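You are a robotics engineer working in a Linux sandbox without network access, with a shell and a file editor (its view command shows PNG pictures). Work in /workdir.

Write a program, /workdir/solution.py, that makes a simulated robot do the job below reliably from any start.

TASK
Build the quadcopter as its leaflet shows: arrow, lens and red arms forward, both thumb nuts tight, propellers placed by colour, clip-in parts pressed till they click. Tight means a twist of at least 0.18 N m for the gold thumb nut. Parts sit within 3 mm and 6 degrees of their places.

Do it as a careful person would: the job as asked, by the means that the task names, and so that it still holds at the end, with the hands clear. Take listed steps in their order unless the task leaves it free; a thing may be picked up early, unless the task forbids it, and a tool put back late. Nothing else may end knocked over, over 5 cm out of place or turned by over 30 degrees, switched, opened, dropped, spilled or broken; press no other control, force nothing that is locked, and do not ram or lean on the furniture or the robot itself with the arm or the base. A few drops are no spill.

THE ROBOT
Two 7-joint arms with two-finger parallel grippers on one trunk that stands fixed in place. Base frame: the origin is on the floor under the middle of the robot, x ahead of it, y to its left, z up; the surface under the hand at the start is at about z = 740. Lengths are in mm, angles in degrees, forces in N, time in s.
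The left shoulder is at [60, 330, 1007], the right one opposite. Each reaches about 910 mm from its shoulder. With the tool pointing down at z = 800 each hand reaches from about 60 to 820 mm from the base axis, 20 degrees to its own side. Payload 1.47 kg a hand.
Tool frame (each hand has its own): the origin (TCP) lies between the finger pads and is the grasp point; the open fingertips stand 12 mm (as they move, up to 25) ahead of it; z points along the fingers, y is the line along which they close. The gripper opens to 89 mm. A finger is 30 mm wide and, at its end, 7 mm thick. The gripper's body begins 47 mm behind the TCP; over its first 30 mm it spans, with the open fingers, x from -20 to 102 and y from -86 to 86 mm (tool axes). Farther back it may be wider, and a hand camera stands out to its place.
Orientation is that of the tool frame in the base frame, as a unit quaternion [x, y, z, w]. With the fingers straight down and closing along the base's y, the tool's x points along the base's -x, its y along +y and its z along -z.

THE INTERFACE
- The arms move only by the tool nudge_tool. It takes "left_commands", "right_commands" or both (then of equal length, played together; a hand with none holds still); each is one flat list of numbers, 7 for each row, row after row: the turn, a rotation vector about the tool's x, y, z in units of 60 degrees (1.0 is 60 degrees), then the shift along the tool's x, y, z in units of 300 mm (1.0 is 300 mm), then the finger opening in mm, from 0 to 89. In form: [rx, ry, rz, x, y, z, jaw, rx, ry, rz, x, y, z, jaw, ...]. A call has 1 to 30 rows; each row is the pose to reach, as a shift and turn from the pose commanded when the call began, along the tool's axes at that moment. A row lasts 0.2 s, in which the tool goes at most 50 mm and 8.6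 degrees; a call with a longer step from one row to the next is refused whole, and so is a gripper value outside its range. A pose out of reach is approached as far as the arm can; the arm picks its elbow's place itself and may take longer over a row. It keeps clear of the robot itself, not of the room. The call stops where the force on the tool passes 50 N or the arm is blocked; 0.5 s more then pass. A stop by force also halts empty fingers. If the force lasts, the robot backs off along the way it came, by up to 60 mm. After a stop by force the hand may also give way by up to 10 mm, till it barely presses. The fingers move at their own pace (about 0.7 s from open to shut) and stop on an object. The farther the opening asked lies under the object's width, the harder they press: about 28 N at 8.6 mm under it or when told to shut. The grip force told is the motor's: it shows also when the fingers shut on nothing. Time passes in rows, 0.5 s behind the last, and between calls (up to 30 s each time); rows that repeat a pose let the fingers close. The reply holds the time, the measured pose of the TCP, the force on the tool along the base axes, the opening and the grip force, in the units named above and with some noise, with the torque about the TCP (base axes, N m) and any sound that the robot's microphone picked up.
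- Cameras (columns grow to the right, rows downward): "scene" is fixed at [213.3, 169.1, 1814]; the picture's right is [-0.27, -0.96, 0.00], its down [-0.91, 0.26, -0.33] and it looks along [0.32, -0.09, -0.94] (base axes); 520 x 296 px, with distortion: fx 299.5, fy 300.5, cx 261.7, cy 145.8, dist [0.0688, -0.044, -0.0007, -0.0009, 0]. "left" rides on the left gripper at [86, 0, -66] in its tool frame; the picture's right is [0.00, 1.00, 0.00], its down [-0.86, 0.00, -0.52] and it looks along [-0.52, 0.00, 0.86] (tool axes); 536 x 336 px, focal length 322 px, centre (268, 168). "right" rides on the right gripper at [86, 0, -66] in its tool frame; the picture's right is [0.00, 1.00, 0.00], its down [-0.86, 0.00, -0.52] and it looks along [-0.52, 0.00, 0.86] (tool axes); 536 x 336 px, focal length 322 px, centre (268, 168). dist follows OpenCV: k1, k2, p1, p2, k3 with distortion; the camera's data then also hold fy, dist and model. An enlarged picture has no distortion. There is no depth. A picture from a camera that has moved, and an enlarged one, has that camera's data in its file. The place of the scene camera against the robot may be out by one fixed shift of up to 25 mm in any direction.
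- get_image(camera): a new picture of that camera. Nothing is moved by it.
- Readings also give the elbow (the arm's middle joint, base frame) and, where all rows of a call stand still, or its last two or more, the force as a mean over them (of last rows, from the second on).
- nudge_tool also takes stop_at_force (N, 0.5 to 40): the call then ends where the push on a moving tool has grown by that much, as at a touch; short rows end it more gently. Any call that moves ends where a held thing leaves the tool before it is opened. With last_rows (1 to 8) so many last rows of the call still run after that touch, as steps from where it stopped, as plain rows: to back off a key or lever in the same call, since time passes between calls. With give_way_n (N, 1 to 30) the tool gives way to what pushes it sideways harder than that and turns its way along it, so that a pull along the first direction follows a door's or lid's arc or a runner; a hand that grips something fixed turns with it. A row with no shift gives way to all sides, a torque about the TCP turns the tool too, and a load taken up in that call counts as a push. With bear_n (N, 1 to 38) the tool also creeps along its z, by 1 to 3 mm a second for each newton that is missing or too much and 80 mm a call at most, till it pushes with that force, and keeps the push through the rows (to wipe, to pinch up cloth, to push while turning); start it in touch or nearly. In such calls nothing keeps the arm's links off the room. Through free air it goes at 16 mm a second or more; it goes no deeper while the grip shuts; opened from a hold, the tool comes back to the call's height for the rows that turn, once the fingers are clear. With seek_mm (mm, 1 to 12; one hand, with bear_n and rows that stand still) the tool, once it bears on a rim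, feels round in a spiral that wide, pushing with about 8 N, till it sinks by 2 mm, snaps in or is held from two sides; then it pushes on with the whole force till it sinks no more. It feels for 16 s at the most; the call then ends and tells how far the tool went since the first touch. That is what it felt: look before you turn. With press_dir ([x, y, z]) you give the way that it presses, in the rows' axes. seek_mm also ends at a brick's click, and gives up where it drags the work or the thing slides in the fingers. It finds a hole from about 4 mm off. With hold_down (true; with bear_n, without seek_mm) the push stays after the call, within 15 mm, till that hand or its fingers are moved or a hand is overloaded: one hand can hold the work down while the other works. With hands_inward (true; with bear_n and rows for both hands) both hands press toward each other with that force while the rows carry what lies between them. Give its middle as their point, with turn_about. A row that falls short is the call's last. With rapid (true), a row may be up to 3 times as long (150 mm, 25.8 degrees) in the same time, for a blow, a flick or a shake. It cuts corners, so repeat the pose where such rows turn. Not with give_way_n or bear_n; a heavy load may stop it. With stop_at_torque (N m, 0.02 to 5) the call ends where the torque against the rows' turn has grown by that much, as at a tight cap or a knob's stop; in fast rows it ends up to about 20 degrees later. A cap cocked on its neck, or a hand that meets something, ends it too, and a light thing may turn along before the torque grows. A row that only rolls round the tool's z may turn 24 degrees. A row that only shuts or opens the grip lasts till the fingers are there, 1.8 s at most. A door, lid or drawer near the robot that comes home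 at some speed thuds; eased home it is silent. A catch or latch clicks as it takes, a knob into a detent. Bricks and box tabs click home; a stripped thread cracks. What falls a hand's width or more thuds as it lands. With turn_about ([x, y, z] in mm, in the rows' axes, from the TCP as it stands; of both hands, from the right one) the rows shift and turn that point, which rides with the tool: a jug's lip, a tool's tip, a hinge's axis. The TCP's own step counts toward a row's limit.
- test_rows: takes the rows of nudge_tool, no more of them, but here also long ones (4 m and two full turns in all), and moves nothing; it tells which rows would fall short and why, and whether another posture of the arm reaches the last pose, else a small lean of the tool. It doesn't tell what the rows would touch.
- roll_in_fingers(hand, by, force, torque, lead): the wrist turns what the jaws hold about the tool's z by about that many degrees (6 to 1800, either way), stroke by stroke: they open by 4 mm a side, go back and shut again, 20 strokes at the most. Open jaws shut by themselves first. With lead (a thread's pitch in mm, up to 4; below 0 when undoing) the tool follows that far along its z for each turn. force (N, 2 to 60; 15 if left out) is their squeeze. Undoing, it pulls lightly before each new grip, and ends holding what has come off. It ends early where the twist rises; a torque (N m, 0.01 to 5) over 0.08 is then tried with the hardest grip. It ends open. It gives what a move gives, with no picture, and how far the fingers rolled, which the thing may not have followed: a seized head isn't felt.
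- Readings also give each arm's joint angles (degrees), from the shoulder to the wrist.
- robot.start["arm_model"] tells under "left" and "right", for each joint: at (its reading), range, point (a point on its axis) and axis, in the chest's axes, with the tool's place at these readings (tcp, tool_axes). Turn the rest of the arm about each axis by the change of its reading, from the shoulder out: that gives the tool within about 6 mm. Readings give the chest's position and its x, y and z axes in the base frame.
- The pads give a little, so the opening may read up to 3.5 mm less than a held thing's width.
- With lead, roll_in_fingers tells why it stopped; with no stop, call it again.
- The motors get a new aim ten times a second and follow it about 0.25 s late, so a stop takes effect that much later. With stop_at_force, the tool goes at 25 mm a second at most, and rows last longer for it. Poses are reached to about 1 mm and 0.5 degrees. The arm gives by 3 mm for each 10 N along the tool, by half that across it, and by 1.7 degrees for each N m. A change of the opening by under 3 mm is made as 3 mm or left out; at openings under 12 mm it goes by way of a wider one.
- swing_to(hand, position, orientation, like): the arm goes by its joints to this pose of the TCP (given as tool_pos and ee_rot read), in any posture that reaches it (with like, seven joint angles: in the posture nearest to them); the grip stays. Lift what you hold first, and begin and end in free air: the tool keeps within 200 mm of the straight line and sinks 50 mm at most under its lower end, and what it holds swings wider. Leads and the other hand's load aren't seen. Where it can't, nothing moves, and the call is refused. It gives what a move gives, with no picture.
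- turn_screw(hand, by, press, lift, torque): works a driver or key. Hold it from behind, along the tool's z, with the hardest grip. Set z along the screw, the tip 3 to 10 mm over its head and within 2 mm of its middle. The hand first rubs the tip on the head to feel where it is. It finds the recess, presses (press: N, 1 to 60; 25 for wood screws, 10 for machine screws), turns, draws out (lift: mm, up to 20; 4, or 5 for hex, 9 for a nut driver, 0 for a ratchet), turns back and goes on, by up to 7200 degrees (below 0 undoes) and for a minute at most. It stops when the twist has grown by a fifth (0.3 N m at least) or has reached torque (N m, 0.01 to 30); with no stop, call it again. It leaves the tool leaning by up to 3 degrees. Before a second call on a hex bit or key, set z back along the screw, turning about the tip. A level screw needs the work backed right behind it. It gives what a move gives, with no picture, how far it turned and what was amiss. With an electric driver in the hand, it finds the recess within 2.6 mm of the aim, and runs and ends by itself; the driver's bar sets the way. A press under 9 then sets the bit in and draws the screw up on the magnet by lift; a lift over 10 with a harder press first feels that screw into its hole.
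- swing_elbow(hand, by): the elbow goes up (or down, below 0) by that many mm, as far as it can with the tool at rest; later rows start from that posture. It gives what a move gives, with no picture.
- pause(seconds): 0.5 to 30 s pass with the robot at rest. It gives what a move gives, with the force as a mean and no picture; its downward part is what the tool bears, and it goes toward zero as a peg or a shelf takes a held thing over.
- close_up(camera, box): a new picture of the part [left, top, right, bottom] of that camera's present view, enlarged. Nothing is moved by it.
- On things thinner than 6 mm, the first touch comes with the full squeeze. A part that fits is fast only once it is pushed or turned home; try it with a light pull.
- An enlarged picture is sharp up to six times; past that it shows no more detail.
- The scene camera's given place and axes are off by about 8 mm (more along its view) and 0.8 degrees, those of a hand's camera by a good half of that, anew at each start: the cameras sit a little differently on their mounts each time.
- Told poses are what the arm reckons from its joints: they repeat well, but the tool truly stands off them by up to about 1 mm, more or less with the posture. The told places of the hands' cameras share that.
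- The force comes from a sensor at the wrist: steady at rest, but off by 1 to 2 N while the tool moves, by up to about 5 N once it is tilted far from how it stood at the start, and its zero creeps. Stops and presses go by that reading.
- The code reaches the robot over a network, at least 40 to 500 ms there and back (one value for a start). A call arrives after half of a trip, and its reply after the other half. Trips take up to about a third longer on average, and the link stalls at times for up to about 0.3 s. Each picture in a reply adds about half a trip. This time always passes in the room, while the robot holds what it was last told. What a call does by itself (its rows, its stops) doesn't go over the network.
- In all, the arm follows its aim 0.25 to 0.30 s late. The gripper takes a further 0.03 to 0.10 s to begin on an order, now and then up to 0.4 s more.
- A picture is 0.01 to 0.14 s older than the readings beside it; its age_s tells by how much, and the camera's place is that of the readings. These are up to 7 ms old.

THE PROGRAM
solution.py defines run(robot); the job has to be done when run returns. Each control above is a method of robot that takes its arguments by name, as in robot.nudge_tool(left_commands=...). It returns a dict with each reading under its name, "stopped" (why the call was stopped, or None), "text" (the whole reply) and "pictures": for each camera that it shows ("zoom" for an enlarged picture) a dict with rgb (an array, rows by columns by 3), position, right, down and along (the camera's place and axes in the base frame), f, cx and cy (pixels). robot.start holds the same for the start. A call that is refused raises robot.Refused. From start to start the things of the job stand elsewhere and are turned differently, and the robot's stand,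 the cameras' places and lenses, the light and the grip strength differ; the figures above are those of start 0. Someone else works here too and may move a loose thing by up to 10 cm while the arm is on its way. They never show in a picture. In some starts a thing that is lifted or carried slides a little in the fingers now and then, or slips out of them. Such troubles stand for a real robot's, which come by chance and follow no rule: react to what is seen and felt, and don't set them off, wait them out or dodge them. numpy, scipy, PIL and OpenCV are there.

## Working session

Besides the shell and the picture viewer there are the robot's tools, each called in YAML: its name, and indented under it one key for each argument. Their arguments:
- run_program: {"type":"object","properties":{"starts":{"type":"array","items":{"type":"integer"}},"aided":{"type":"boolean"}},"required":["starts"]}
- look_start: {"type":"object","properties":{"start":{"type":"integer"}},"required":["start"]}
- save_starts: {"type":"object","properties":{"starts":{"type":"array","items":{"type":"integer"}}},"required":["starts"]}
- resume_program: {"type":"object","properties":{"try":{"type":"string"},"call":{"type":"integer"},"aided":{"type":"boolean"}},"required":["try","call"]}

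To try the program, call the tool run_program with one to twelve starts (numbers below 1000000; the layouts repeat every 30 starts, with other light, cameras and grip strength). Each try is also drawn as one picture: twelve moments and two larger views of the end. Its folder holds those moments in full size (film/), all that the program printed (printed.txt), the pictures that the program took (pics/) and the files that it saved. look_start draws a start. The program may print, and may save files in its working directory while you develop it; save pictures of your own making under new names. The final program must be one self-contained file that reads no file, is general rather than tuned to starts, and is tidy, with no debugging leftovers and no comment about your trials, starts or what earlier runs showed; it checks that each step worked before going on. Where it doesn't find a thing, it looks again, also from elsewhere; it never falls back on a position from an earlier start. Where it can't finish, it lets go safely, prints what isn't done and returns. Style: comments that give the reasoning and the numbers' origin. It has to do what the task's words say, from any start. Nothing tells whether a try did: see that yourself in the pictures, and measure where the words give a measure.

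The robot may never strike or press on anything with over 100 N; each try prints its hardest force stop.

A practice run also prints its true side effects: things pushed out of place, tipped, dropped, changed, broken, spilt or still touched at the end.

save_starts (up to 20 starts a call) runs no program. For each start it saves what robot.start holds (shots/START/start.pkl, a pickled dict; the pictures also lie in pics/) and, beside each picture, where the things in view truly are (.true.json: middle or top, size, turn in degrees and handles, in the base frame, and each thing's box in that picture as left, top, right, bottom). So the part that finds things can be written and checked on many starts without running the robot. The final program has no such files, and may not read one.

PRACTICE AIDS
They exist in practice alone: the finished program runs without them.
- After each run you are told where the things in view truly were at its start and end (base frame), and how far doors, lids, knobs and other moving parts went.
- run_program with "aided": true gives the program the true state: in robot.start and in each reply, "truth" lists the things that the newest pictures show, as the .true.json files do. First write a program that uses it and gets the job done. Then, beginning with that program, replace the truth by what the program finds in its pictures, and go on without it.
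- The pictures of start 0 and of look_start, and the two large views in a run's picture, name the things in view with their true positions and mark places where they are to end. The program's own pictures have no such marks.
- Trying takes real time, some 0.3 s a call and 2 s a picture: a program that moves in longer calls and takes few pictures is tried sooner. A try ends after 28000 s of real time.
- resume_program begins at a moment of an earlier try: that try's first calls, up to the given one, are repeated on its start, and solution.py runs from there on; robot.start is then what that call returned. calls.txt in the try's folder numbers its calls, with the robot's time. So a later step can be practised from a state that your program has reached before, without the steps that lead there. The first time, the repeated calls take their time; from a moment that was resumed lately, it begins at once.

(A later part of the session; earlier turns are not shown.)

```bash
cd /workdir && cat src/d_motion.py src/e_bench.py
```

```text
# ---------------------------------------------------------------------------
# The arms
# ---------------------------------------------------------------------------
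TABLE = 740.0
BENCH_EDGE = 215.0  # x of the bench top's near edge
DOWN = pose(R=np.diag([1.0, -1, -1]))  # fingers down, the camera on the side of +x


class Trouble(Exception):
    """A step went wrong in a way that a fresh look and another try may mend."""


def tool_at(p, yaw, along=-Z):
    """A tool pose: first set fingers down with the camera toward yaw, then leaned to point along."""
    return pose(p) @ swing(-Z, along) @ turn(Z, yaw) @ DOWN


def yaw_of(T):
    return heading((swing(T[:3, 2], -Z) @ T)[:3, 0])


class Linkage:
    """An arm's joints, for telling beforehand which poses it reaches and in what posture."""

    def __init__(self, model, chest):
        self.at, self.range = np.array(model["at"]), np.array(model["range"])
        self.points, self.axes = carry(chest, model["point"]), unit(model["axis"]) @ chest[:3, :3].T
        self.tool = chest @ pose(model["tcp"], Rotation.from_matrix(np.array(model["tool_axes"]).T).as_matrix())
        self.shoulder, self.sense = self.points[0], np.sign(self.axes[0, 2])

    def forward(self, joints):
        """The tool's pose, and its turn and shift for a radian of each joint."""
        R, p, axes, points = np.eye(3), np.zeros(3), [], []
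        for angle, point, axis in zip(np.radians(joints - self.at), self.points, self.axes):
            axes.append(R @ axis)
            points.append(R @ point + p)
            R = R @ cv2.Rodrigues(axis * angle)[0]
            p = points[-1] - R @ point
        T = pose(p, R) @ self.tool
        return T, np.hstack([axes, np.cross(axes, T[:3, 3] - np.array(points))]).T

    def roll(self, T):
        """Nearly the last joint's angle: how far the camera is turned from facing away from the shoulder."""
        return wrap(yaw_of(T) - self.bearing(T))

    def bearing(self, T):
        return heading(carry(T, (0, 0, -250)) - self.shoulder)

    def posture(self, T):
        """Joint angles that reach T with the elbow up and some room to spare, or None."""
        wrist = carry(T, (0, 0, -250)) - self.shoulder
        if norm(wrist) > 725:  # upper arm, forearm and the wrist's offset, all in line
            return None
        wish = np.array([self.sense * self.bearing(T), 20, 0, 100, 0, 80, -self.sense * self.roll(T)])
        freedom = np.array([3, 10, 1, 10, 2, 10, 10.0])  # the third and fifth joints are to stay near 0
        joints, scale = wish.copy(), np.r_[np.full(3, 200.0), np.ones(3)]
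        for step in range(25):
            now, J = self.forward(joints)
            miss = scale * np.r_[twist(T @ inv(now))[:3], T[:3, 3] - now[:3, 3]]
            if norm(miss) < 0.5:
                spare = np.minimum(joints - self.range[:, 0], self.range[:, 1] - joints).min()
                # The arm is straight when the fourth joint is at about 23 degrees.
                return joints if spare > 6 and joints[3] > 30 else None
            J = scale[:, None] * J * freedom
            back = np.radians(wish - joints) / freedom * (0.3 if step < 8 else 0)
            move = np.degrees(freedom * (back + J.T @ np.linalg.solve(J @ J.T + 400 * np.eye(6), miss - J @ back)))
            joints += move * min(1, 30 / np.abs(move).max())
        return None


class Hand:
    """One arm with its camera, and the latest readings of both."""

    def __init__(self, rig, name):
        self.rig, self.name = rig, name
        start = rig.robot.start
        self.side = 1 if name == "left" else -1
        self.arm = Linkage(start["arm_model"][name], pose(start["chest position"], np.array(start["chest axes"]).T))
        self.shoulder, self.roll = self.arm.shoulder, self.arm.roll
        self.correction, self.grey = np.eye(4), np.full(3, 135.0)
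        self.bias = np.zeros(3)
        self.note(start)
        # The readings of the TCP stand off the told place of the camera by a fixed shift.
        self.bias = np.array(start["pictures"][name]["position"]) - (self.tool @ LENS)[:3, 3]
        self.note(start)
        self.jaw, self.load, self.parked = 89.0, None, False

    def note(self, reply):
        turned = Rotation.from_quat(reply[self.name + "_ee_rot"]).as_matrix()
        self.tool = pose(np.array(reply[self.name + "_tool_pos"]) + self.bias, turned)
        self.force = np.array(reply[self.name + "_ft_force"])
        self.opening = reply[self.name + "_opening"]
        self.joints = np.array(reply[self.name + "_joint angles"])

    def line(self, A, B, mm=48.0, degrees=8.3):
        """Poses from A to B. The wrist rolls the way that doesn't pass its end stop."""
        lean = [twist(swing(-Z, T[:3, 2]))[:3] for T in (A, B)]
        spin = wrap(yaw_of(B) - yaw_of(A))
        if abs(spin) > 25:
            spin = self.roll(B) - self.roll(A) + wrap(self.arm.bearing(B) - self.arm.bearing(A))
        count = int(max(norm(B[:3, 3] - A[:3, 3]) / mm, np.hypot(spin, np.degrees(norm(lean[1] - lean[0]))) / degrees)) + 1
        while True:
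            poses = [untwist(np.r_[lean[0] + (lean[1] - lean[0]) * s, A[:3, 3] + (B[:3, 3] - A[:3, 3]) * s])
                     @ turn(Z, yaw_of(A) + spin * s) @ DOWN for s in np.linspace(0, 1, count + 1)]
            if all(gap(a, b)[1] <= degrees for a, b in zip(poses, poses[1:])):
                return poses[1:]
            count += 1

    def rows(self, poses, jaw=None):
        steps = [twist(inv(self.tool) @ T) for T in poses]
        return [float(x) for v in steps for x in (*np.degrees(v[:3]) / 60, *v[3:] / 300, self.jaw if jaw is None else jaw)]

    def nudge(self, poses, **options):
        return self.rig.call("nudge_tool", **{self.name + "_commands": self.rows(poses)}, **options)

    def follow(self, goals, mm=48.0, **options):
        """Goes through the goals in straight lines; ends early where the robot stops a call."""
        poses = [T for A, B in zip([self.tool] + goals, goals) for T in self.line(A, B, mm)]
        while True:
            # A call's rows are counted from its first pose, so it can't hold half a turn.
            count = next((i for i, T in enumerate(poses[:30]) if gap(self.tool, T)[1] > 165), 30)
            reply, poses = self.nudge(poses[:count], **options), poses[count:]
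            if reply["stopped"] or not poses:
                return reply

    def swing_to(self, T, joints):
        quaternion = Rotation.from_matrix(T[:3, :3]).as_quat()
        return self.rig.call("swing_to", hand=self.name, position=(T[:3, 3] - self.bias).tolist(),
                             orientation=quaternion.tolist(), like=joints.tolist())

    def set_jaw(self, jaw):
        self.jaw = float(np.clip(jaw, 0, 89))
        return self.nudge([self.tool])

    def picture(self, points=None, margin=10):
        """A picture, enlarged round these points if they leave room for that."""
        size = self.rig.size
        box = None
        if points is not None:
            local = carry(inv(self.tool @ LENS @ self.correction), points)
            pixels = local[:, :2] / local[:, 2:] * self.rig.focal[self.name] + size / 2
            pad = margin * self.rig.focal[self.name] / local[:, 2].min()
            low, high = np.maximum(pixels.min(0) - pad, 0), np.minimum(pixels.max(0) + pad, size)
            half = max(((high - low) / size).max(), 1 / 5) * size / 2
            middle = np.clip((low + high) / 2, half, size - half)
            if half[0] < 0.45 * size[0]:
                box = [int(v) for v in (*(middle - half), *(middle + half))]
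        if box:
            data = self.rig.call("close_up", camera=self.name, box=box)["pictures"]["zoom"]
        else:
            data = self.rig.call("get_image", camera=self.name)["pictures"][self.name]
        picture = Picture(data, self.correction, self.grey)
        picture.hands = [(fingers(round(self.opening)), picture.tool)]
        return picture


def viewpoint(target, distance, yaw, pitch):
    """The tool pose whose camera faces the target from that far, pitch degrees off straight down."""
    along = carry(turn(Z, yaw) @ turn(Y, pitch), -Z)
    T = turn(Z, yaw) @ turn(Y, pitch - angle_between(LENS[:3, 2], Z)) @ DOWN
    return pose(np.asarray(target) - along * distance - carry(T, LENS[:3, 3])) @ T


class Rig:
    """The robot with its two hands."""

    def __init__(self, robot):
        self.robot, self.time = robot, 0.0
        self.clicks = 0  # how many clips hold: one snaps as it takes, and pops if it comes out again
        pictures = robot.start["pictures"]
        self.size = np.array(pictures["left"]["rgb"].shape[1::-1])
        self.focal = {name: pictures[name]["f"] for name in ("left", "right")}
        self.hands = self.left, self.right = Hand(self, "left"), Hand(self, "right")

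    def other(self, hand):
        return self.right if hand is self.left else self.left

    def call(self, control, **arguments):
        reply = getattr(self.robot, control)(**arguments)
        for line in reply["text"].splitlines():
            if line.startswith("heard"):
                self.clicks += line.count("snap") - line.count("pop")
        if "left_tool_pos" in reply:
            self.time = reply["time"]
            for hand in self.hands:
                hand.note(reply)
        return reply


def calibrate(pictures, shape, T):
    """Finds how the camera truly sits on its mount from several pictures of one still thing.

    Each picture gives the thing's pose before the camera; only the right correction makes them
    all agree on one pose in the room. Returns the correction and that pose.
    """
    correction = np.eye(4)
    mount = stiffness(0.6, (4, 4, 6))  # the stated errors of a hand's camera
    for reaches in ((8, 5, 3, 1.5), (2, 1), (1, 0.7)):
        views = []
        for picture in pictures:
            picture.camera = picture.told @ correction
            fit = fit_pose(shape, T, [picture], stiffness(5, 15), reaches)
            if fit.share > 0.35:
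                # The arm's own reckoning is off by some 0.4 mm and 0.07 degrees from pose to pose.
                spread = np.linalg.inv(fit.information + stiffness(5, 15)) + np.linalg.inv(stiffness(0.07, 0.4))
                views.append((picture.told, inv(picture.camera) @ fit.T, np.linalg.cholesky(np.linalg.inv(spread)).T))

        def misfit(v):
            moved, place = untwist(v[:6]), T @ untwist(v[6:])
            flat = np.r_[place[:2, 2] / np.radians(0.15), (place[2, 3] - TABLE) / 1.5]
            return np.concatenate([root @ twist(inv(told @ moved @ seen) @ place) for told, seen, root in views]
                                  + [np.sqrt(mount) @ v[:6], flat])

        result = least_squares(misfit, np.r_[twist(correction), np.zeros(6)], loss="soft_l1", f_scale=2, x_scale="jac")
        correction, T = untwist(result.x[:6]), T @ untwist(result.x[6:])
    for picture in pictures:
        picture.camera = picture.told @ correction
    return correction, T, len(views), np.sqrt(np.mean(result.fun ** 2))


# ---------------------------------------------------------------------------
# What is known about the bench
# ---------------------------------------------------------------------------
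class Thing:
    def __init__(self, kind, T):
        self.kind, self.T = kind, T
        self.step = self.seat = None  # once it is mounted: by which step, and its pose in the hub's frame
        self.fast = False  # whether it is known to be home: clicked, tight, or down on its seat
        self.rolled = 0.0  # degrees by which a nut has been turned
        self.seen = self.laid = False  # whether it has been seen from near, and laid down by a hand

    @property
    def middle(self):
        return carry(self.T, self.kind.shape.middle)

    @property
    def body(self):
        return self.kind.shape, self.T


class Bench:
    def __init__(self):
        self.level = TABLE
        self.things, self.leaflets = [], []
        self.kept_free = []  # (shape, pose) of places where nothing is to be put down
        self.assembled = None, []
        self.duds = []  # (kind, place) of what looked like a part from afar but not from near

    def all_of(self, kind):
        return [thing for thing in self.things if thing.kind is kind]

    def loose(self, kind):
        return [thing for thing in self.all_of(kind) if thing.seat is None]

    @property
    def hub(self):
        return self.all_of(HUB)[0]

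    def built(self):
        return [thing for thing in self.things if thing.kind is HUB or thing.seat is not None]

    def mounted(self, step):
        return next((thing for thing in self.things if thing.step is step), None)

    def assembly(self):
        """The hub and what is fixed on it, as one kind, and the things that it is made of."""
        things = [thing for thing in self.built() if thing.kind not in PROPELLERS + [NUT]]
        if things != self.assembled[1]:
            solids = [(colour, points if thing.kind is HUB else carry(thing.seat, points))
                      for thing in things for colour, points in thing.kind.shape.solids]
            self.assembled = Kind("quadcopter", solids, "teal", 1, [Z], 1), things
        return self.assembled

    def move_hub(self, T):
        for thing in self.built():
            thing.T = T if thing.kind is HUB else T @ thing.seat

    def bodies(self, *but):
        return [thing.body for thing in self.things if thing not in but] + self.leaflets

    def hiders(self, *but):
        """What may hide a part. Boards lie under the parts, and leaflets behind them."""
        return [thing.body for thing in self.things if thing not in but and thing.kind not in BOARDS]

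    def room(self, shape, T, *but, enough=8.0):
        return room(shape, T, self.bodies(*but), min(enough, lowest(shape, T) - self.level))

    def floor(self, spot):
        """The height of the bench or board at that spot."""
        under = [thing.kind.shape.clearance(carry(inv(thing.T), [(spot[0], spot[1], self.level + 4)]))[0]
                 for thing in self.things if thing.kind in BOARDS]
        return self.level + (8 if min(under, default=1) < 0 else 0)

    def find_leaflets(self, pictures):
        """A leaflet stands on its front edge and leans back by a third of its height."""
        self.leaflets = []
        for picture in pictures:
            pixels = np.dstack(np.meshgrid(*map(np.arange, picture.size)))
            places = picture.on_level(pixels, self.level)
            # They stand behind the work, farther off than the middle of any board.
            mask = ((picture.likeness("paper") > 0.5) & (places[..., 0] > 760)).astype(np.uint8)
            mask = cv2.morphologyEx(mask, cv2.MORPH_CLOSE, np.ones((5, 5), np.uint8))
            for patch in patches(cv2.morphologyEx(mask, cv2.MORPH_OPEN, np.ones((5, 5), np.uint8))):
                x, y, _ = places[patch[:, 1], patch[:, 0]].T
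                if len(patch) > 4000 and np.ptp(x) > 100:
                    front = np.percentile(x, 0.5)
                    sides = y[x < front + 30].min(), y[x < front + 30].max()
                    wedge = [(front + back, side, self.level + up) for side in sides
                             for back, up in ((0, 0), (85, 280), (250, 0), (250, 280))]
                    self.leaflets.append((Shape([("paper", wedge)]), np.eye(4)))

    def take_stock(self, pictures, kinds, together=True):
        """Seeks all that is missing of these kinds. Pictures agree only once the cameras are calibrated."""
        for kind in kinds:
            tried, fits = [], []
            while len(self.all_of(kind)) < kind.count:
                for picture in pictures:
                    picture.blockers = self.hiders()
                for picture in pictures:
                    known = self.bodies() if kind in BOARDS else picture.blockers + self.leaflets
                    hidden = cover(picture, picture.hands, 10) | cover(picture, known, 2)
                    for spot in spots_of(kind, picture, hidden, self.level + 4):
                        done = any(norm(spot - old) < (3 if seen is picture else 12 * good) for old, seen, good in tried)
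                        if done or not (BENCH_EDGE < spot[0] < 1000 and abs(spot[1]) < 680):
                            continue
                        views = [picture] + [other for other in pictures
                                             if together and other is not picture and other.shows(other.project(spot)[0], 5)]
                        fit = recognise(kind, views, spot, max(20, 0.8 * kind.shape.radius), self.floor(spot), hidden, kind.rests)
                        tried.append((spot, picture, bool(fit and fit.share > 0.7)))
                        # The two boards differ by no more than 10 mm in width.
                        if fit and kind in BOARDS and any(fit_pose(other.shape, fit.T, views, stiffness(1, 5), (7, 4, 2, 1)).merit
                                                          > fit.merit for other in BOARDS if other is not kind):
                            continue
                        fits.append(fit)
                fits = [fit for fit in fits if fit and self.believable(kind, fit)]
                if not fits:
                    break
                self.add(kind, max(fits, key=lambda fit: fit.merit))

    def missing(self):
        return [kind for kind in PARTS if len(self.all_of(kind)) < kind.count]

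    def fit_built(self, pictures, mm):
        """Fits all that is built as one. It stands flat on the bench: only its place and heading are open."""
        kind, things = self.assembly()
        for picture in pictures:
            picture.blockers = self.hiders(*things)
        T = pose((*self.hub.T[:2, 3], self.level)) @ turn(Z, heading(self.hub.T[:3, 0]))
        fit = fit_pose(kind.shape, T, pictures, stiffness((0.25, 0.25, mm), (mm, mm, 0.8)), (2 * mm, mm, 1, 0.7))
        if fit.share > 0.35:
            self.move_hub(fit.T)
        return fit.share > 0.35

    def refresh(self, pictures):
        """Forgets the loose things that no longer lie as they did, and finds the hub if that has moved."""
        def showing(thing):
            near = sorted(pictures, key=lambda picture: norm(picture.project(thing.middle)[0] - picture.centre))
            return [picture for picture in near[:3] if picture.shows(picture.project(thing.middle)[0], 5)]

        views = self.all_of(HUB) and showing(self.hub)
        if views and not self.fit_built(views, 3):
            views[0].blockers, kind = [], self.assembly()[0]
            fit = recognise(kind, views[:1], self.hub.middle, 130, self.level, cover(views[0], views[0].hands, 10), [Z])
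            if fit and fit.share > 0.35:
                self.move_hub(fit.T)
                self.fit_built(showing(self.hub), 3)
        for thing in [thing for kind in PARTS[1:] for thing in self.loose(kind)]:
            views = showing(thing)
            for picture in views:
                picture.blockers = self.hiders(thing)
            if views and fit_pose(thing.kind.shape, thing.T, views, stiffness(3, 2), (3, 2, 1)).share < 0.45:
                self.things.remove(thing)

    def believable(self, kind, fit):
        middle = carry(fit.T, kind.shape.middle)
        rivals = [thing for thing in self.things if (thing.kind in BOARDS) == (kind in BOARDS)]
        return (fit.share > 0.4 and fit.matched > 2.5 * kind.shape.radius
                and -20 < lowest(kind.shape, fit.T) - self.level < 60
                and all(norm(middle - thing.middle) > 12 for thing in rivals)
                and all(other is not kind or norm(middle - place) > 15 for other, place in self.duds)
                and room(kind.shape, fit.T, [thing.body for thing in rivals]) > -3.5)

    def add(self, kind, fit):
        T = fit.T
        if kind in BOARDS:
            # A board lies flat, and its outline alone doesn't tell its ends apart: the rails and
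            # the mast's holder are at the end away from the robot.
            T = pose((*T[:2, 3], self.level)) @ turn(Z, (heading(T[:3, 0]) + 90) % 180 - 90)
        self.things.append(Thing(kind, T))
        self.things[-1].fit = fit
```

```bash
cd /workdir && cat src/f_plans.py
```

```text
# ---------------------------------------------------------------------------
# Choosing grasps and places
# ---------------------------------------------------------------------------
CLEAR = 115.0  # nothing on the bench stands higher than this, the built mast (97 mm) included
# Height of the TCP over a nut's underside while it is turned: the fingertips then pass 2.5 mm
# over the battery's frame, which stands 11 mm high.
NUT_GRIP = 13.5 + tip_reach(26)
SWEPT = Shape([("body", prism(circle(100), -46, 25)), ("body", prism(circle(216), -300, -46))])  # by a rolling hand
# The middle lines of the finished quadcopter, in the hub's frame.
SPINE = np.array([carry(turn(Z, a), (r, 0, 0)) for a in range(45, 360, 90) for r in range(0, 151, 15)]
                 + [(0, y, 0) for y in range(-105, 106, 15)])
# Where a fingertip presses, if not on the middle of the top: an arm between its holes, the plate inside its frame.
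PRESS_AT = dict.fromkeys(ARMS, (-52, 0))
PRESS_LEVEL = {RED_ARM: 34, WHITE_ARM: 34, PLATE: 3}
APPROACH = 55.0  # length of the straight, slow way in to a grasp


class Grasp:
    """A pose of the tool in a part's frame, on one of its pinches."""

    def __init__(self, kind, pinch, T, cost):
        self.kind, self.pinch, self.T, self.cost = kind, pinch, T, cost
        self.shut = whole_hand(round(pinch.width))

    def opening(self, spare):
        return min(89, round(self.pinch.width) + 2 * spare)

    def fits(self):
        """Whether nothing but the pads would touch the part."""
        return all(room(whole_hand(self.opening(spare)), self.T, [(self.kind.shape, np.eye(4))], 1) > 0.4 for spare in (1, 5))


@functools.lru_cache(maxsize=None)
def grasps_of(kind):
    """All ways to take a kind: each pinch, from all round it, at several depths, either way round."""
    grasps = []
    for pinch in kind.pinches:
        first = -Z if abs(pinch.across[2]) < 0.5 else X
        for angle in np.arange(0, 360, 7.5):
            along = carry(turn(pinch.across, angle), first)
            half = np.abs(along) @ pinch.half
            for overlap in (15, 11.5, 8.7, 6.5, 5):
                if overlap < 2 * half + 7:
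                    p = pinch.middle + along * (overlap - half - tip_reach(pinch.width))
                    grasps += [Grasp(kind, pinch, pose(p, np.c_[np.cross(y, along), y, along]),
                                     pinch.cost + 0.3 * max(0, 12 - overlap)) for y in (pinch.across, -pinch.across)]
    return grasps, np.array([grasp.T for grasp in grasps]), np.array([grasp.cost for grasp in grasps])


def lean_of(T):
    """Degrees by which the fingers of one or many tool poses point away from straight down."""
    return np.degrees(np.arccos(np.clip(-T[..., 2, 2], -1, 1)))


def levelled(kind, T):
    """A round part's pose with its y level, so that one of its pinches closes level."""
    if kind.folds or abs(T[2, 2]) > 0.999:
        return T
    return T @ turn(Z, heading(T[2, :3]))


class Pick:
    """A grasp that a hand can make on a thing where it lies; spare is the gap to each open finger."""

    def __init__(self, hand, thing, grasp, spare, cost):
        self.hand, self.thing, self.grasp, self.spare, self.cost = hand, thing, grasp, spare, cost


class Planner:
    def __init__(self, rig, bench):
        self.rig, self.bench = rig, bench
        self.failed = []  # tool poses at which a grasp has gone wrong

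    def above(self, hand, T, bodies):
        """The pose in free air over T, and its posture; bodies are what the tool carries, itself included."""
        rise = max(0, self.bench.level + CLEAR - min(lowest(shape, T @ local) for shape, local in bodies))
        inward = unit((hand.shoulder - T[:3, 3]) * (1, 1, 0))
        for slant in (0, 0.5, 1, -0.5) if rise else (0,):
            high = pose(rise * (Z + slant * inward)) @ T
            joints = hand.arm.posture(high)
            if joints is not None and all(room(shape, high @ local, self.bench.leaflets) > 5 for shape, local in bodies):
                return high, joints
        return None

    def reaches(self, hand, T, shape):
        """Whether the hand can go to T, back from it along its fingers, and up from either."""
        back = T @ shift(z=-APPROACH)
        return all(hand.arm.posture(P) is not None and self.above(hand, P, [(shape, np.eye(4))]) for P in (T, back))

    def picks(self, thing, hands, extra=0.0, budget=600):
        """The grasps that can be made on a thing, cheapest first. extra is a further cost for each grasp."""
        thing.T = levelled(thing.kind, thing.T)
        grasps, local, cost = grasps_of(thing.kind)
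        tools, lean = thing.T @ local, lean_of(thing.T @ local)
        tips = np.array([tip_reach(grasp.pinch.width) for grasp in grasps])
        corner = tools[:, 2, 3] + tips * tools[:, 2, 2] - 15 * np.abs(tools[:, 2, 0])
        cost = np.where((lean < 80) & (corner > self.bench.floor(thing.middle) - 7), cost + extra + 0.02 * lean, np.inf)
        cost[corner < self.bench.level + 1.5] = np.inf
        for old in self.failed:
            cost += 2.5 * (np.abs(tools - old)[:, :3] @ (1, 1, 1, 0.1) < 0.6).all(1)
        wrists = tools[:, :3, 3] - 250 * tools[:, :3, 2]
        queue = []
        for hand in hands:
            stretch = norm(wrists - hand.shoulder)
            total = np.where(stretch < 722, cost + stretch / 1000, np.inf)
            queue += [(total[i], len(queue) + i, hand, i) for i in np.flatnonzero(np.isfinite(total))]
        queue = [(total, n, hand, grasps[i]) for n, (total, _, hand, i) in enumerate(queue)]
        heapq.heapify(queue)
        while queue and budget:
            total, n, hand, entry = heapq.heappop(queue)
            if isinstance(entry, Pick):
                yield entry
                continue
            T = thing.T @ entry.T
            if hand.arm.posture(T) is None or not entry.fits:
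                continue
            budget -= 1
            least = self.bench.room(entry.shut, T, thing, enough=5)
            for spare in (8, 5, 3) if least > 1.2 else ():
                opened = whole_hand(entry.opening(spare))
                gaps = [self.bench.room(opened, T @ shift(z=-back), thing, enough=5) for back in (0, APPROACH / 2)]
                if min(gaps) > 1.2:
                    if self.reaches(hand, T, opened):
                        # Tight places and a wrist near its end stop cost more; it waits for its turn again.
                        total += 0.25 * (5 - min(gaps + [least])) + 0.15 * (8 - spare) + abs(hand.roll(T)) / 300
                        heapq.heappush(queue, (total, n, hand, Pick(hand, thing, entry, spare, total)))
                    break

    def can_set(self, hand, T, width, *but, spare=0.8):
        """Whether the hand can let go of something that wide at T."""
        shapes = [whole_hand(min(89, round(width) + wider)) for wider in (0, 8)]
        return (hand.arm.posture(T) is not None and all(self.bench.room(shape, T, *but, enough=2) > spare for shape in shapes)
                and self.reaches(hand, T, shapes[1]))

    def seat_for(self, hand, tool, width, seats, *but, spare=0.8):
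        """Of seats that are all right for a part, the one that suits the hand best; tool is in the part's frame."""
        for seat in sorted(seats, key=lambda seat: abs(hand.roll(self.bench.hub.T @ seat @ tool))):
            if self.can_set(hand, self.bench.hub.T @ seat @ tool, width, *but, spare=spare):
                return seat
        return None

    def mounting_cost(self, step):
        """What each grasp costs when the part is pressed home with it."""
        grasps, local, _ = grasps_of(step.kind)
        lean = lean_of(local)
        firm = np.array([grasp.pinch.firm for grasp in grasps])
        cost = np.where(firm & (lean < step.lean + 1), 0.04 * lean, np.inf)
        if step.kind is MAST:
            # Only a camera on the side of the rod sees the rod's end.
            cost[local[:, 2, 0] > -0.3] = np.inf
        return cost

    def direct(self, thing, step, hands):
        """A pick after which the part can go straight to its seat."""
        for pick in itertools.islice(self.picks(thing, hands, self.mounting_cost(step)), 60):
            if self.seat_for(pick.hand, pick.grasp.T, pick.grasp.pinch.width, step.seats, thing) is not None:
                return pick
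        return None

    def free_spots(self, hand, kind, *but):
        """Places on the bare bench with room for a part and the fingers round it, handiest first."""
        others = self.bench.bodies(*but) + self.bench.kept_free
        taken = cKDTree(np.vstack([carry(T, shape.probes)[:, :2] for shape, T in others] + [np.zeros((1, 2))]))
        spots = np.array([(x, hand.side * y) for x in range(250, 700, 20) for y in range(-200, 520, 20)], float)
        spare = np.minimum(taken.query(spots)[0] - 10, spots[:, 0] - BENCH_EDGE - 15) - kind.shape.radius
        cost = norm(spots - (400, hand.side * 230)) - 5 * np.minimum(spare, 45)
        good = [spots[i] for i in np.argsort(cost) if spare[i] > 5 and self.bench.floor(spots[i]) == self.bench.level]
        chosen = []
        for spot in good:
            if len(chosen) < 4 and all(norm(spot - other) > 70 for other in chosen):
                chosen.append(spot)
        return chosen

    def rest_for(self, hand, thing, tool, width, rests, step=None):
        """Where the hand can lay a part down, if possible so that it can then go straight to its seat."""
        kind, options = thing.kind, []
        for number, up in enumerate(rests):
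            if not kind.folds and abs(up[2]) < 0.99:
                # A round part lies on any side: take the one on which the fingers close level.
                side = unit(np.cross(tool[:3, 1], Z))
                sides = [s * side * np.sqrt(1 - up[2] ** 2) + up[2] * Z for s in (-1, 1)] if side.any() else []
            else:
                sides = [up]
            for up in sides:
                if lean_of(swing(up, Z) @ tool) < 80:
                    for rank, spot in enumerate(self.free_spots(hand, kind, thing)):
                        for yaw in range(0, 360, 30):
                            T = lying(kind, up, yaw, *spot, self.bench.level)
                            options.append((10 * number + rank + abs(hand.roll(T @ tool)) / 180, len(options), T))
        feasible = (T for _, _, T in sorted(options)[:100] if self.can_set(hand, T @ tool, width, thing))
        first, was = None, thing.T
        for T in itertools.islice(feasible, 8 if step else 1):
            first, thing.T = T if first is None else first, T
            onward = step and self.direct(thing, step, self.rig.hands)
            thing.T = was
            if onward:
                return T
        return first

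    def relay(self, thing, step, rests):
        """A pick after which the part can be laid down nearby in one of these rests."""
        _, local, _ = grasps_of(thing.kind)
        lean = np.min([lean_of(swing(up, Z) @ local) for up in rests], axis=0)
        extra = np.where(lean < 80, 0.02 * lean, np.inf) if thing.kind is not MAST else 0.0
        for pick in itertools.islice(self.picks(thing, self.rig.hands, extra), 25):
            if self.rest_for(pick.hand, thing, pick.grasp.T, pick.grasp.pinch.width, rests) is not None:
                return pick
        return None

    def meeting(self, giver, thing, tool, width, step):
        """How the other hand can take a part over: its grasp, and the part's pose in the air."""
        taker = self.rig.other(giver)
        grasps, local, cost = grasps_of(thing.kind)
        # Failing a grasp that mounts the part, one that lays it down the right way up will do.
        cost = cost + np.minimum(self.mounting_cost(step), np.where(lean_of(swing(thing.kind.rests[0], Z) @ local) < 50, 4, np.inf))
        cost = cost + np.where(local[:, :3, 2] @ tool[:3, 2] < 0.2, 0, np.inf)
        for i in np.argsort(cost)[:150]:
            grasp = grasps[i]
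            if np.isinf(cost[i]):
                break
            pairs = ((round(width), grasp.opening(6)), (round(width) + 10, grasp.opening(0)))
            if grasp.fits and all(room(whole_hand(b), grasp.T, [(whole_hand(min(89, a)), tool)], 3) > 1.5 for a, b in pairs):
                T = self.meeting_place(giver, tool, taker, grasp.T)
                if T is not None:
                    return grasp, T
        return None

    def meeting_place(self, giver, given, taker, taken):
        """A pose of the part before the chest at which both hands come from their own sides."""
        left, right = (given, taken) if giver.side > 0 else (taken, given)
        apart, mean = unit(right[:3, 2] - left[:3, 2]), left[:3, 2] + right[:3, 2]
        level = swing(apart, Y)
        options = []
        for x, z in ((470, 1000), (540, 1000)):
            for angle in range(0, 360, 20):
                T = shift(x, 0, z) @ turn(Y, angle) @ level
                postures = [hand.arm.posture(T @ tool @ shift(z=-back))
                            for hand, tool in ((giver, given), (taker, taken)) for back in (0, APPROACH)]
                if all(joints is not None for joints in postures):
                    ease = sum(np.abs(joints[[4, 6]]).sum() for joints in postures) / 600 + (T[:3, :3] @ mean)[2]
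                    options.append((ease, len(options), T))
        return min(options)[2] if options else None

    def handover(self, thing, step):
        """A pick after which the other hand can take the part over."""
        tried = []
        for pick in itertools.islice(self.picks(thing, self.rig.hands), 300):
            like = [old for old in tried if old.pinch is pick.grasp.pinch or not thing.kind.folds and old.pinch.width == pick.grasp.pinch.width]
            if len(like) < 6:
                tried.append(pick.grasp)
                if self.meeting(pick.hand, thing, pick.grasp.T, pick.grasp.pinch.width, step):
                    return pick
        return None

    def steadying(self, turner, nut):
        """How one hand stands over a nut and the other holds a far motor arm meanwhile: (pose, pick) or None."""
        holder, bench = self.rig.other(turner), self.bench
        # Half-way through its range, the wrist can roll either way.
        over = tool_at(carry(nut.T, (0, 0, NUT_GRIP)), heading(nut.middle - turner.shoulder))
        if not self.reaches(turner, over, whole_hand(40)):
            return None
        options = []
        for arm in (thing for thing in bench.built() if thing.kind in ARMS):
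            for grasp in grasps_of(arm.kind)[0]:
                T = arm.T @ grasp.T
                if grasp.pinch.middle[0] > 0 and lean_of(T) < 40 and holder.side * (T[1, 3] - over[1, 3]) > 0:
                    apart = norm(carry(T, (0, 0, -250)) - carry(over, (0, 0, -250)))
                    options.append((grasp.cost + lean_of(T) / 30 - min(apart, 280) / 50, len(options), arm, grasp))
        for cost, _, arm, grasp in sorted(options):
            T = arm.T @ grasp.T
            if (grasp.fits and room(whole_hand(grasp.opening(8)), T, [(SWEPT, over)], 12) > 10
                    and self.can_set(holder, T, grasp.opening(4), arm)):
                return over, Pick(holder, arm, grasp, 8, cost)
        return None

    def fingertip(self, thing):
        """A hand and its pose for pressing on the middle of a mounted part with shut fingers, or None."""
        top = carry(thing.T, (*PRESS_AT.get(thing.kind, (0, 0)), PRESS_LEVEL.get(thing.kind, thing.kind.shape.high[2])))
        for hand in sorted(self.rig.hands, key=lambda hand: hand.parked):
            for roll in (0, 30, -30, 60, -60, 90, -90):
                T = tool_at(top + Z * tip_reach(0), heading(top - hand.shoulder) + roll)
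                if self.bench.room(whole_hand(0), T, thing, enough=2) > 1 and self.reaches(hand, T, whole_hand(0)):
                    return hand, T
        return None

    def in_the_way(self, site):
        """The loose parts that lie where the quadcopter or the fingers beside it will be."""
        spine = cKDTree(carry(site, SPINE)[:, :2])
        return [thing for kind in PARTS[1:] for thing in self.bench.loose(kind)
                if spine.query(carry(thing.T, kind.shape.probes)[:, :2])[0].min() < 38]

    def site(self):
        """Where to build: a pose of the hub at which both hands reach all four motors; None if it may stay."""
        bench, hub = self.bench, self.bench.hub
        motors = SPINE[norm(SPINE) > 149]
        trees = [(thing, cKDTree(carry(thing.T, thing.kind.shape.probes)[:, :2])) for thing in bench.things if thing is not hub]
        places = [pose((*hub.T[:2, 3], bench.level)) @ turn(Z, heading(hub.T[:3, 0]))]
        places += [shift(x, y, bench.level) @ turn(Z, yaw)
                   for x in range(340, 561, 20) for y in range(-120, 121, 20) for yaw in range(60, 121, 15)]
        points = np.array([carry(T, SPINE)[:, :2] for T in places])
        ends = np.array([carry(T, motors)[:, :2] for T in places])
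        stretch = np.max([norm(ends - hand.shoulder[:2]).max(1) for hand in self.rig.hands], axis=0)
        cost = np.where((stretch < 700) & (points[..., 0].min(1) > BENCH_EDGE + 20), stretch / 200, np.inf)
        # With the studs one behind the other, either hand can turn a nut while the other holds an arm.
        cost[0] += -0.5 if abs(hub.T[0, 1]) > 0.85 else np.inf
        for thing, tree in trees:
            distance = tree.query(points)[0].min(1)
            # An arm's motor is 16 mm in radius, and the fingers beside an arm reach out 30 mm.
            cost += np.where(distance < 28, 100, 0) if thing.kind in BOARDS else 3 * (distance < 40) + ramp(distance, 70, 40)
        best = int(np.argmin(cost))
        return places[best] if best else None
```

```bash
cd /workdir && cat src/g_handling.py
```

```text
# ---------------------------------------------------------------------------
# Moving about, looking and handling
# ---------------------------------------------------------------------------
class Load:
    """A thing in the fingers: its pose in the tool frame, and the pinch by which it is held."""

    def __init__(self, thing, T, pinch):
        self.thing, self.T, self.pinch = thing, T, pinch
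        self.share = 0.0  # how well it fitted in the last picture
        self.balked = False  # whether it has once touched down too early


class Worker:
    def __init__(self, robot):
        self.rig, self.bench = Rig(robot), Bench()
        self.planner = Planner(self.rig, self.bench)
        self.ready = False  # whether the cameras are calibrated and the bench is surveyed

    # -- moving about --

    def carried(self, hand):
        bodies = [(whole_hand(round(max(hand.opening, hand.jaw))), np.eye(4))]
        return bodies + ([(hand.load.thing.kind.shape, hand.load.T)] if hand.load else [])

    def mind_load(self, hand):
        load = hand.load
        if load and hand.opening < max(0.8, load.pinch.width / 2 - 1):
            hand.load = None
            raise Trouble(f"the {load.thing.kind.name} slipped out of the fingers")

    def height(self, hand, T):
        return min(lowest(shape, T @ local) for shape, local in self.carried(hand)) - self.bench.level

    def slide(self, hand, T, slow=False):
        """A straight move that has to arrive; slow ones end at a touch."""
        reply = hand.follow([T], mm=12, stop_at_force=6) if slow else hand.follow([T], mm=30)
        if reply["stopped"] or gap(hand.tool, T)[0] > 3:
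            raise Trouble(f"the {hand.name} hand didn't get where it was sent")

    def rise(self, hand):
        if self.height(hand, hand.tool) < CLEAR - 15:
            high = self.planner.above(hand, hand.tool, self.carried(hand))
            inward = unit((hand.shoulder - hand.tool[:3, 3]) * (1, 1, 0))
            hand.follow([high[0] if high else pose(CLEAR * (Z + 0.3 * inward)) @ hand.tool], mm=35)

    def swings_clear(self, hand, start, end):
        bodies = self.carried(hand)
        low = min(CLEAR - 20, self.height(hand, hand.arm.forward(start)[0]) - 5)
        for share in np.linspace(0, 1, 13)[1:-1]:
            T = hand.arm.forward(start + (end - start) * share)[0]
            if self.height(hand, T) < low or any(room(shape, T @ local, self.bench.leaflets) < 5 for shape, local in bodies):
                return False
        return True

    def swing(self, hand, T, joints):
        """By the joints to a pose in free air: at once, or else by way of a high pose near the robot."""
        between = []
        for share in (0.5, 0, 1):
            bearing = hand.arm.bearing(hand.tool) * (1 - share) + hand.arm.bearing(T) * share
            roll = np.clip(hand.roll(hand.tool) * (1 - share) + hand.roll(T) * share, -150, 150)
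            between.append(tool_at(hand.shoulder + carry(turn(Z, bearing), (460, 0, 10)), bearing + roll))
        for route in ([], between[:1], between[1:]):
            stops = [(P, hand.arm.posture(P)) for P in route] + [(T, joints)]
            postures = [hand.joints] + [posture for _, posture in stops]
            if all(self.swings_clear(hand, a, b) for a, b in zip(postures, postures[1:])):
                try:
                    for P, posture in stops:
                        if hand.swing_to(P, posture)["stopped"]:
                            raise Trouble(f"the {hand.name} arm was stopped on its way")
                    return
                except self.rig.robot.Refused:
                    continue
        raise Trouble(f"the {hand.name} arm found no way")

    def travel(self, hand, T, alone=True):
        """Brings the tool to T through free air, having sent the other hand aside."""
        if alone:
            self.park(self.rig.other(hand))
        hand.parked = False
        high = self.planner.above(hand, T, self.carried(hand))
        if high is None:
            raise Trouble(f"a pose is out of the {hand.name} hand's reach")
        self.rise(hand)
        self.swing(hand, *high)
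        self.mind_load(hand)
        if self.height(hand, T) < CLEAR - 1 or hand.jaw and abs(hand.opening - hand.jaw) > 3:
            self.slide(hand, T)

    def park(self, hand):
        if not hand.parked:
            self.travel(hand, tool_at((330, hand.side * 590, 1000), hand.side * 45), alone=False)
            hand.parked = True

    # -- looking --

    def viewpoints(self, hand, target, wishes):
        """For each wished (distance, roll, pitch) of the camera, the nearest pose that the hand can take."""
        bodies, poses = self.carried(hand), []
        changes = sorted(((d, r, p) for d in (0, 50, 110) for r in range(-180, 180, 30) for p in (0, -12, 12, 25)),
                         key=lambda c: c[0] / 2 + abs(c[1]) / 2 + abs(c[2]))
        for distance, roll, pitch in wishes:
            for d, r, p in changes:
                T = viewpoint(target, distance + d, heading(target - hand.shoulder) + roll + r, pitch + p)
                if (self.height(hand, T) > CLEAR - 1 and all(gap(T, other)[1] > 20 for other in poses)
                        and self.planner.above(hand, T, bodies)):
                    poses.append(T)
                    break
        return poses

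    def picture_of(self, hand, points, *subjects):
        picture = hand.picture(points)
        picture.blockers = self.bench.hiders(*subjects)
        if hand.load and hand.load.thing not in subjects:
            picture.hands.append((hand.load.thing.kind.shape, picture.tool @ hand.load.T))
        return picture

    def views(self, hand, thing, wishes, margin=12):
        points = np.vstack([carry(thing.T, thing.kind.shape.points) + margin * v for v in (X, -X, Y, -Y)])
        pictures = []
        for T in self.viewpoints(hand, thing.middle, wishes):
            self.travel(hand, T)
            pictures.append(self.picture_of(hand, points, thing))
        if not pictures:
            raise Trouble(f"the {hand.name} camera can't get near the {thing.kind.name}")
        return pictures

    def nearest_hand(self, point):
        return min(self.rig.hands, key=lambda hand: norm(point - hand.shoulder) - 120 * (not hand.parked))

    def overview(self, spots, distance=430):
        """Pictures from straight above these spots."""
        pictures = {hand: [] for hand in self.rig.hands}
        for x, y in spots:
            target = np.array([x, y, self.bench.level])
            hand = self.rig.left if y > 0 else self.rig.right
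            for T in self.viewpoints(hand, target, [(distance, -heading(target - hand.shoulder), 0)]):
                self.travel(hand, T)
                pictures[hand].append(hand.picture())
        return pictures

    def locate(self, thing, hand):
        """A close look at a loose thing from two sides. Forgets it where it isn't there."""
        kind, bench = thing.kind, self.bench
        distance = 175 + 0.5 * kind.shape.radius
        pictures = self.views(hand, thing, [(distance, -45, 22), (distance, 45, 38)])
        fit = fit_pose(kind.shape, thing.T, pictures, stiffness(6, 5), (5, 3, 1.5, 1))
        if fit.share < 0.65 or len(kind.rests) > 1 and kind not in ARMS:
            hidden = cover(pictures[0], pictures[0].hands + pictures[0].blockers, 2)
            floor = max(bench.floor(thing.middle), lowest(kind.shape, thing.T) - 3)
            other = recognise(kind, pictures, thing.middle, 25, floor, hidden, kind.rests)
            fit = other if other and other.merit > fit.merit else fit
        if kind in PROPELLERS:
            over = turned_about(np.eye(4), Z * BLADE_LEVEL, turn(X, 180))
            twins = [fit_pose(kind.shape, T, pictures, stiffness(6, 5), (2, 1.5, 1)) for T in (fit.T, fit.T @ over)]
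            fit = max(twins, key=lambda twin: twin.merit)
        if fit.share < 0.42 or fit.matched < 3 * kind.shape.radius:
            if not thing.seen:
                bench.duds.append((kind, thing.middle))
            bench.things.remove(thing)
            raise Trouble(f"the {kind.name} isn't where it was seen")
        thing.T, thing.seen = fit.T, True
        return pictures

    # -- handling --

    def close_on(self, hand, thing, grasp):
        """Shuts the fingers, which draws the part to their middle."""
        pinch = grasp.pinch
        hand.set_jaw(0)
        if not pinch.width - 4.5 < hand.opening < pinch.width + 4.5 or hand.opening < 0.8:
            return False
        T = inv(hand.tool) @ thing.T
        middle, across = carry(T, pinch.middle), T[:3, :3] @ pinch.across
        hand.load = Load(thing, shift(y=-middle[1]) @ turned_about(T, middle, swing(across, Y * np.sign(across[1]))), pinch)
        return True

    def check_load(self, hand, picture=None):
        """Measures how the held part sits in the fingers; it may have slid or turned between the pads."""
        load, shape = hand.load, hand.load.thing.kind.shape
        self.mind_load(hand)
        picture = picture or hand.picture(carry(hand.tool @ load.T, shape.points))
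        picture.blockers = []
        # The pads leave a part free along x and z and about y, and hold it in the other ways.
        R, (a, b, c) = load.T[:3, :3], load.pinch.middle
        lever = np.block([[R, np.zeros((3, 3))], [R @ [[0, c, -b], [-c, 0, a], [b, -a, 0]], R]])
        prior = lever.T @ stiffness((1.2, 2.5, 1.2), (1.2, 0.5, 1.2)) @ lever / (1 if load.pinch.firm else 9)
        fit = fit_pose(shape, picture.tool @ load.T, [picture], prior, (2.5, 1.5, 1, 0.7))
        if fit.share < max(0.55, 0.8 * load.share):
            middle = carry(load.T, load.pinch.middle)
            for x, z, angle in itertools.product((0, -5, 5), (0, -4, 4), (0, -14, 14)):
                T = picture.tool @ shift(x, 0, z) @ turned_about(load.T, middle, turn(Y, angle))
                other = fit_pose(shape, T, [picture], prior / 4, (4, 2.5, 1.5, 0.7))
                fit = other if other.merit > 1.15 * fit.merit else fit
        if fit.share > 0.35:
            load.T, load.share = inv(picture.tool) @ fit.T, fit.share
        return fit.share > 0.35

    def grip(self, pick, pictures, alone=True):
        """Makes a planned grasp, after a last look from just before it."""
        hand, thing, grasp, shape = pick.hand, pick.thing, pick.grasp, pick.thing.kind.shape
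        hand.jaw = grasp.opening(pick.spare)
        self.travel(hand, thing.T @ grasp.T @ shift(z=-APPROACH), alone)
        picture = self.picture_of(hand, carry(thing.T, shape.points), thing)
        if fit_pose(shape, thing.T, [picture], stiffness(2, 1.5), (2.5, 1.5, 1)).share < 0.33:
            raise Trouble(f"the {thing.kind.name} no longer lies as it did")
        thing.T = fit_pose(shape, thing.T, pictures + [picture], stiffness(2, 2) if pictures else stiffness(0.5, 1), (2, 1, 0.7)).T
        goal = thing.T @ grasp.T
        hand.follow([goal @ shift(z=-APPROACH + 8), goal], mm=10, stop_at_force=5)
        if gap(hand.tool, goal)[0] > 2.5 or not self.close_on(hand, thing, grasp):
            self.planner.failed.append(goal)
            self.let_go(hand, hand.opening if hand.jaw == 0 else grasp.pinch.width)
            raise Trouble(f"the fingers didn't close on the {thing.kind.name} as they should")

    def take(self, pick, pictures):
        hand, thing = pick.hand, pick.thing
        self.grip(pick, pictures)
        self.bench.things.remove(thing)
        # Straight up at first, off any peg.
        lifted = shift(z=22) @ hand.tool
        if hand.arm.posture(lifted) is not None:
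            hand.follow([lifted], mm=8, stop_at_force=30)
        self.rise(hand)
        if not self.check_load(hand):
            raise Trouble(f"the {thing.kind.name} doesn't sit in the fingers as it should")

    def let_go(self, hand, width):
        """Opens a little, then draws back along the fingers."""
        hand.set_jaw(width + 9)
        hand.load = None
        hand.follow([hand.tool @ shift(z=-30), hand.tool @ shift(z=-APPROACH)], mm=15)

    def put_down(self, hand, T):
        """Lowers the held thing until it touches down at T, and leaves it there."""
        load = hand.load
        goal = T @ inv(load.T)
        self.travel(hand, shift(z=60) @ goal)
        hand.follow([shift(z=-6) @ goal], mm=8, stop_at_force=3.5)
        load.thing.T = hand.tool @ load.T
        self.mind_load(hand)
        if lowest(load.thing.kind.shape, load.thing.T) - self.bench.level > 12 and not load.balked:
            load.balked = True
            self.bench.kept_free.append(load.thing.body)
            raise Trouble(f"something lies where the {load.thing.kind.name} was to be put down")
        self.bench.things.append(load.thing)
        self.let_go(hand, hand.opening)

    def lay_aside(self, hand, step=None):
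        load, tool = hand.load, inv(hand.load.T)
        # If the part can't be laid in any of its rests, it is set down as it hangs from the fingers.
        for rests in (load.thing.kind.rests, [-tool[:3, 2]]):
            T = self.planner.rest_for(hand, load.thing, tool, load.pinch.width, rests, step)
            if T is not None:
                return self.put_down(hand, T)
        raise Trouble(f"there is no place to put the {load.thing.kind.name} down")

    def hand_over(self, giver, step):
        """The other hand takes the part from another side; returns that hand."""
        load, taker = giver.load, self.rig.other(giver)
        thing, shape = load.thing, load.thing.kind.shape
        meeting = self.planner.meeting(giver, thing, inv(load.T), load.pinch.width, step)
        if meeting is None:
            raise Trouble(f"the {thing.kind.name} can't be handed over")
        grasp, T = meeting
        self.travel(giver, T @ inv(load.T))
        self.check_load(giver)
        thing.T = giver.tool @ load.T
        taker.jaw = grasp.opening(6)
        self.travel(taker, thing.T @ grasp.T @ shift(z=-APPROACH - 60), alone=False)
        self.slide(taker, thing.T @ grasp.T @ shift(z=-30))
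        picture = taker.picture(carry(thing.T, shape.points))
        picture.hands.append((fingers(round(giver.opening)), giver.tool))
        fit = fit_pose(shape, thing.T, [picture], stiffness(2, 1.2), (3, 2, 1, 0.7))
        thing.T = fit.T if fit.share > 0.35 else thing.T
        taker.follow([thing.T @ grasp.T @ shift(z=-18), thing.T @ grasp.T], mm=6, stop_at_force=3)
        taken = gap(taker.tool, thing.T @ grasp.T)[0] < 3 and self.close_on(taker, thing, grasp)
        leaver = giver if taken else taker
        self.let_go(leaver, load.pinch.width if taken else grasp.pinch.width)
        leaver.follow([leaver.tool @ shift(z=-60)])
        self.park(leaver)
        if not taken or not self.check_load(taker):
            raise Trouble(f"handing the {thing.kind.name} over went wrong")
        return taker
```

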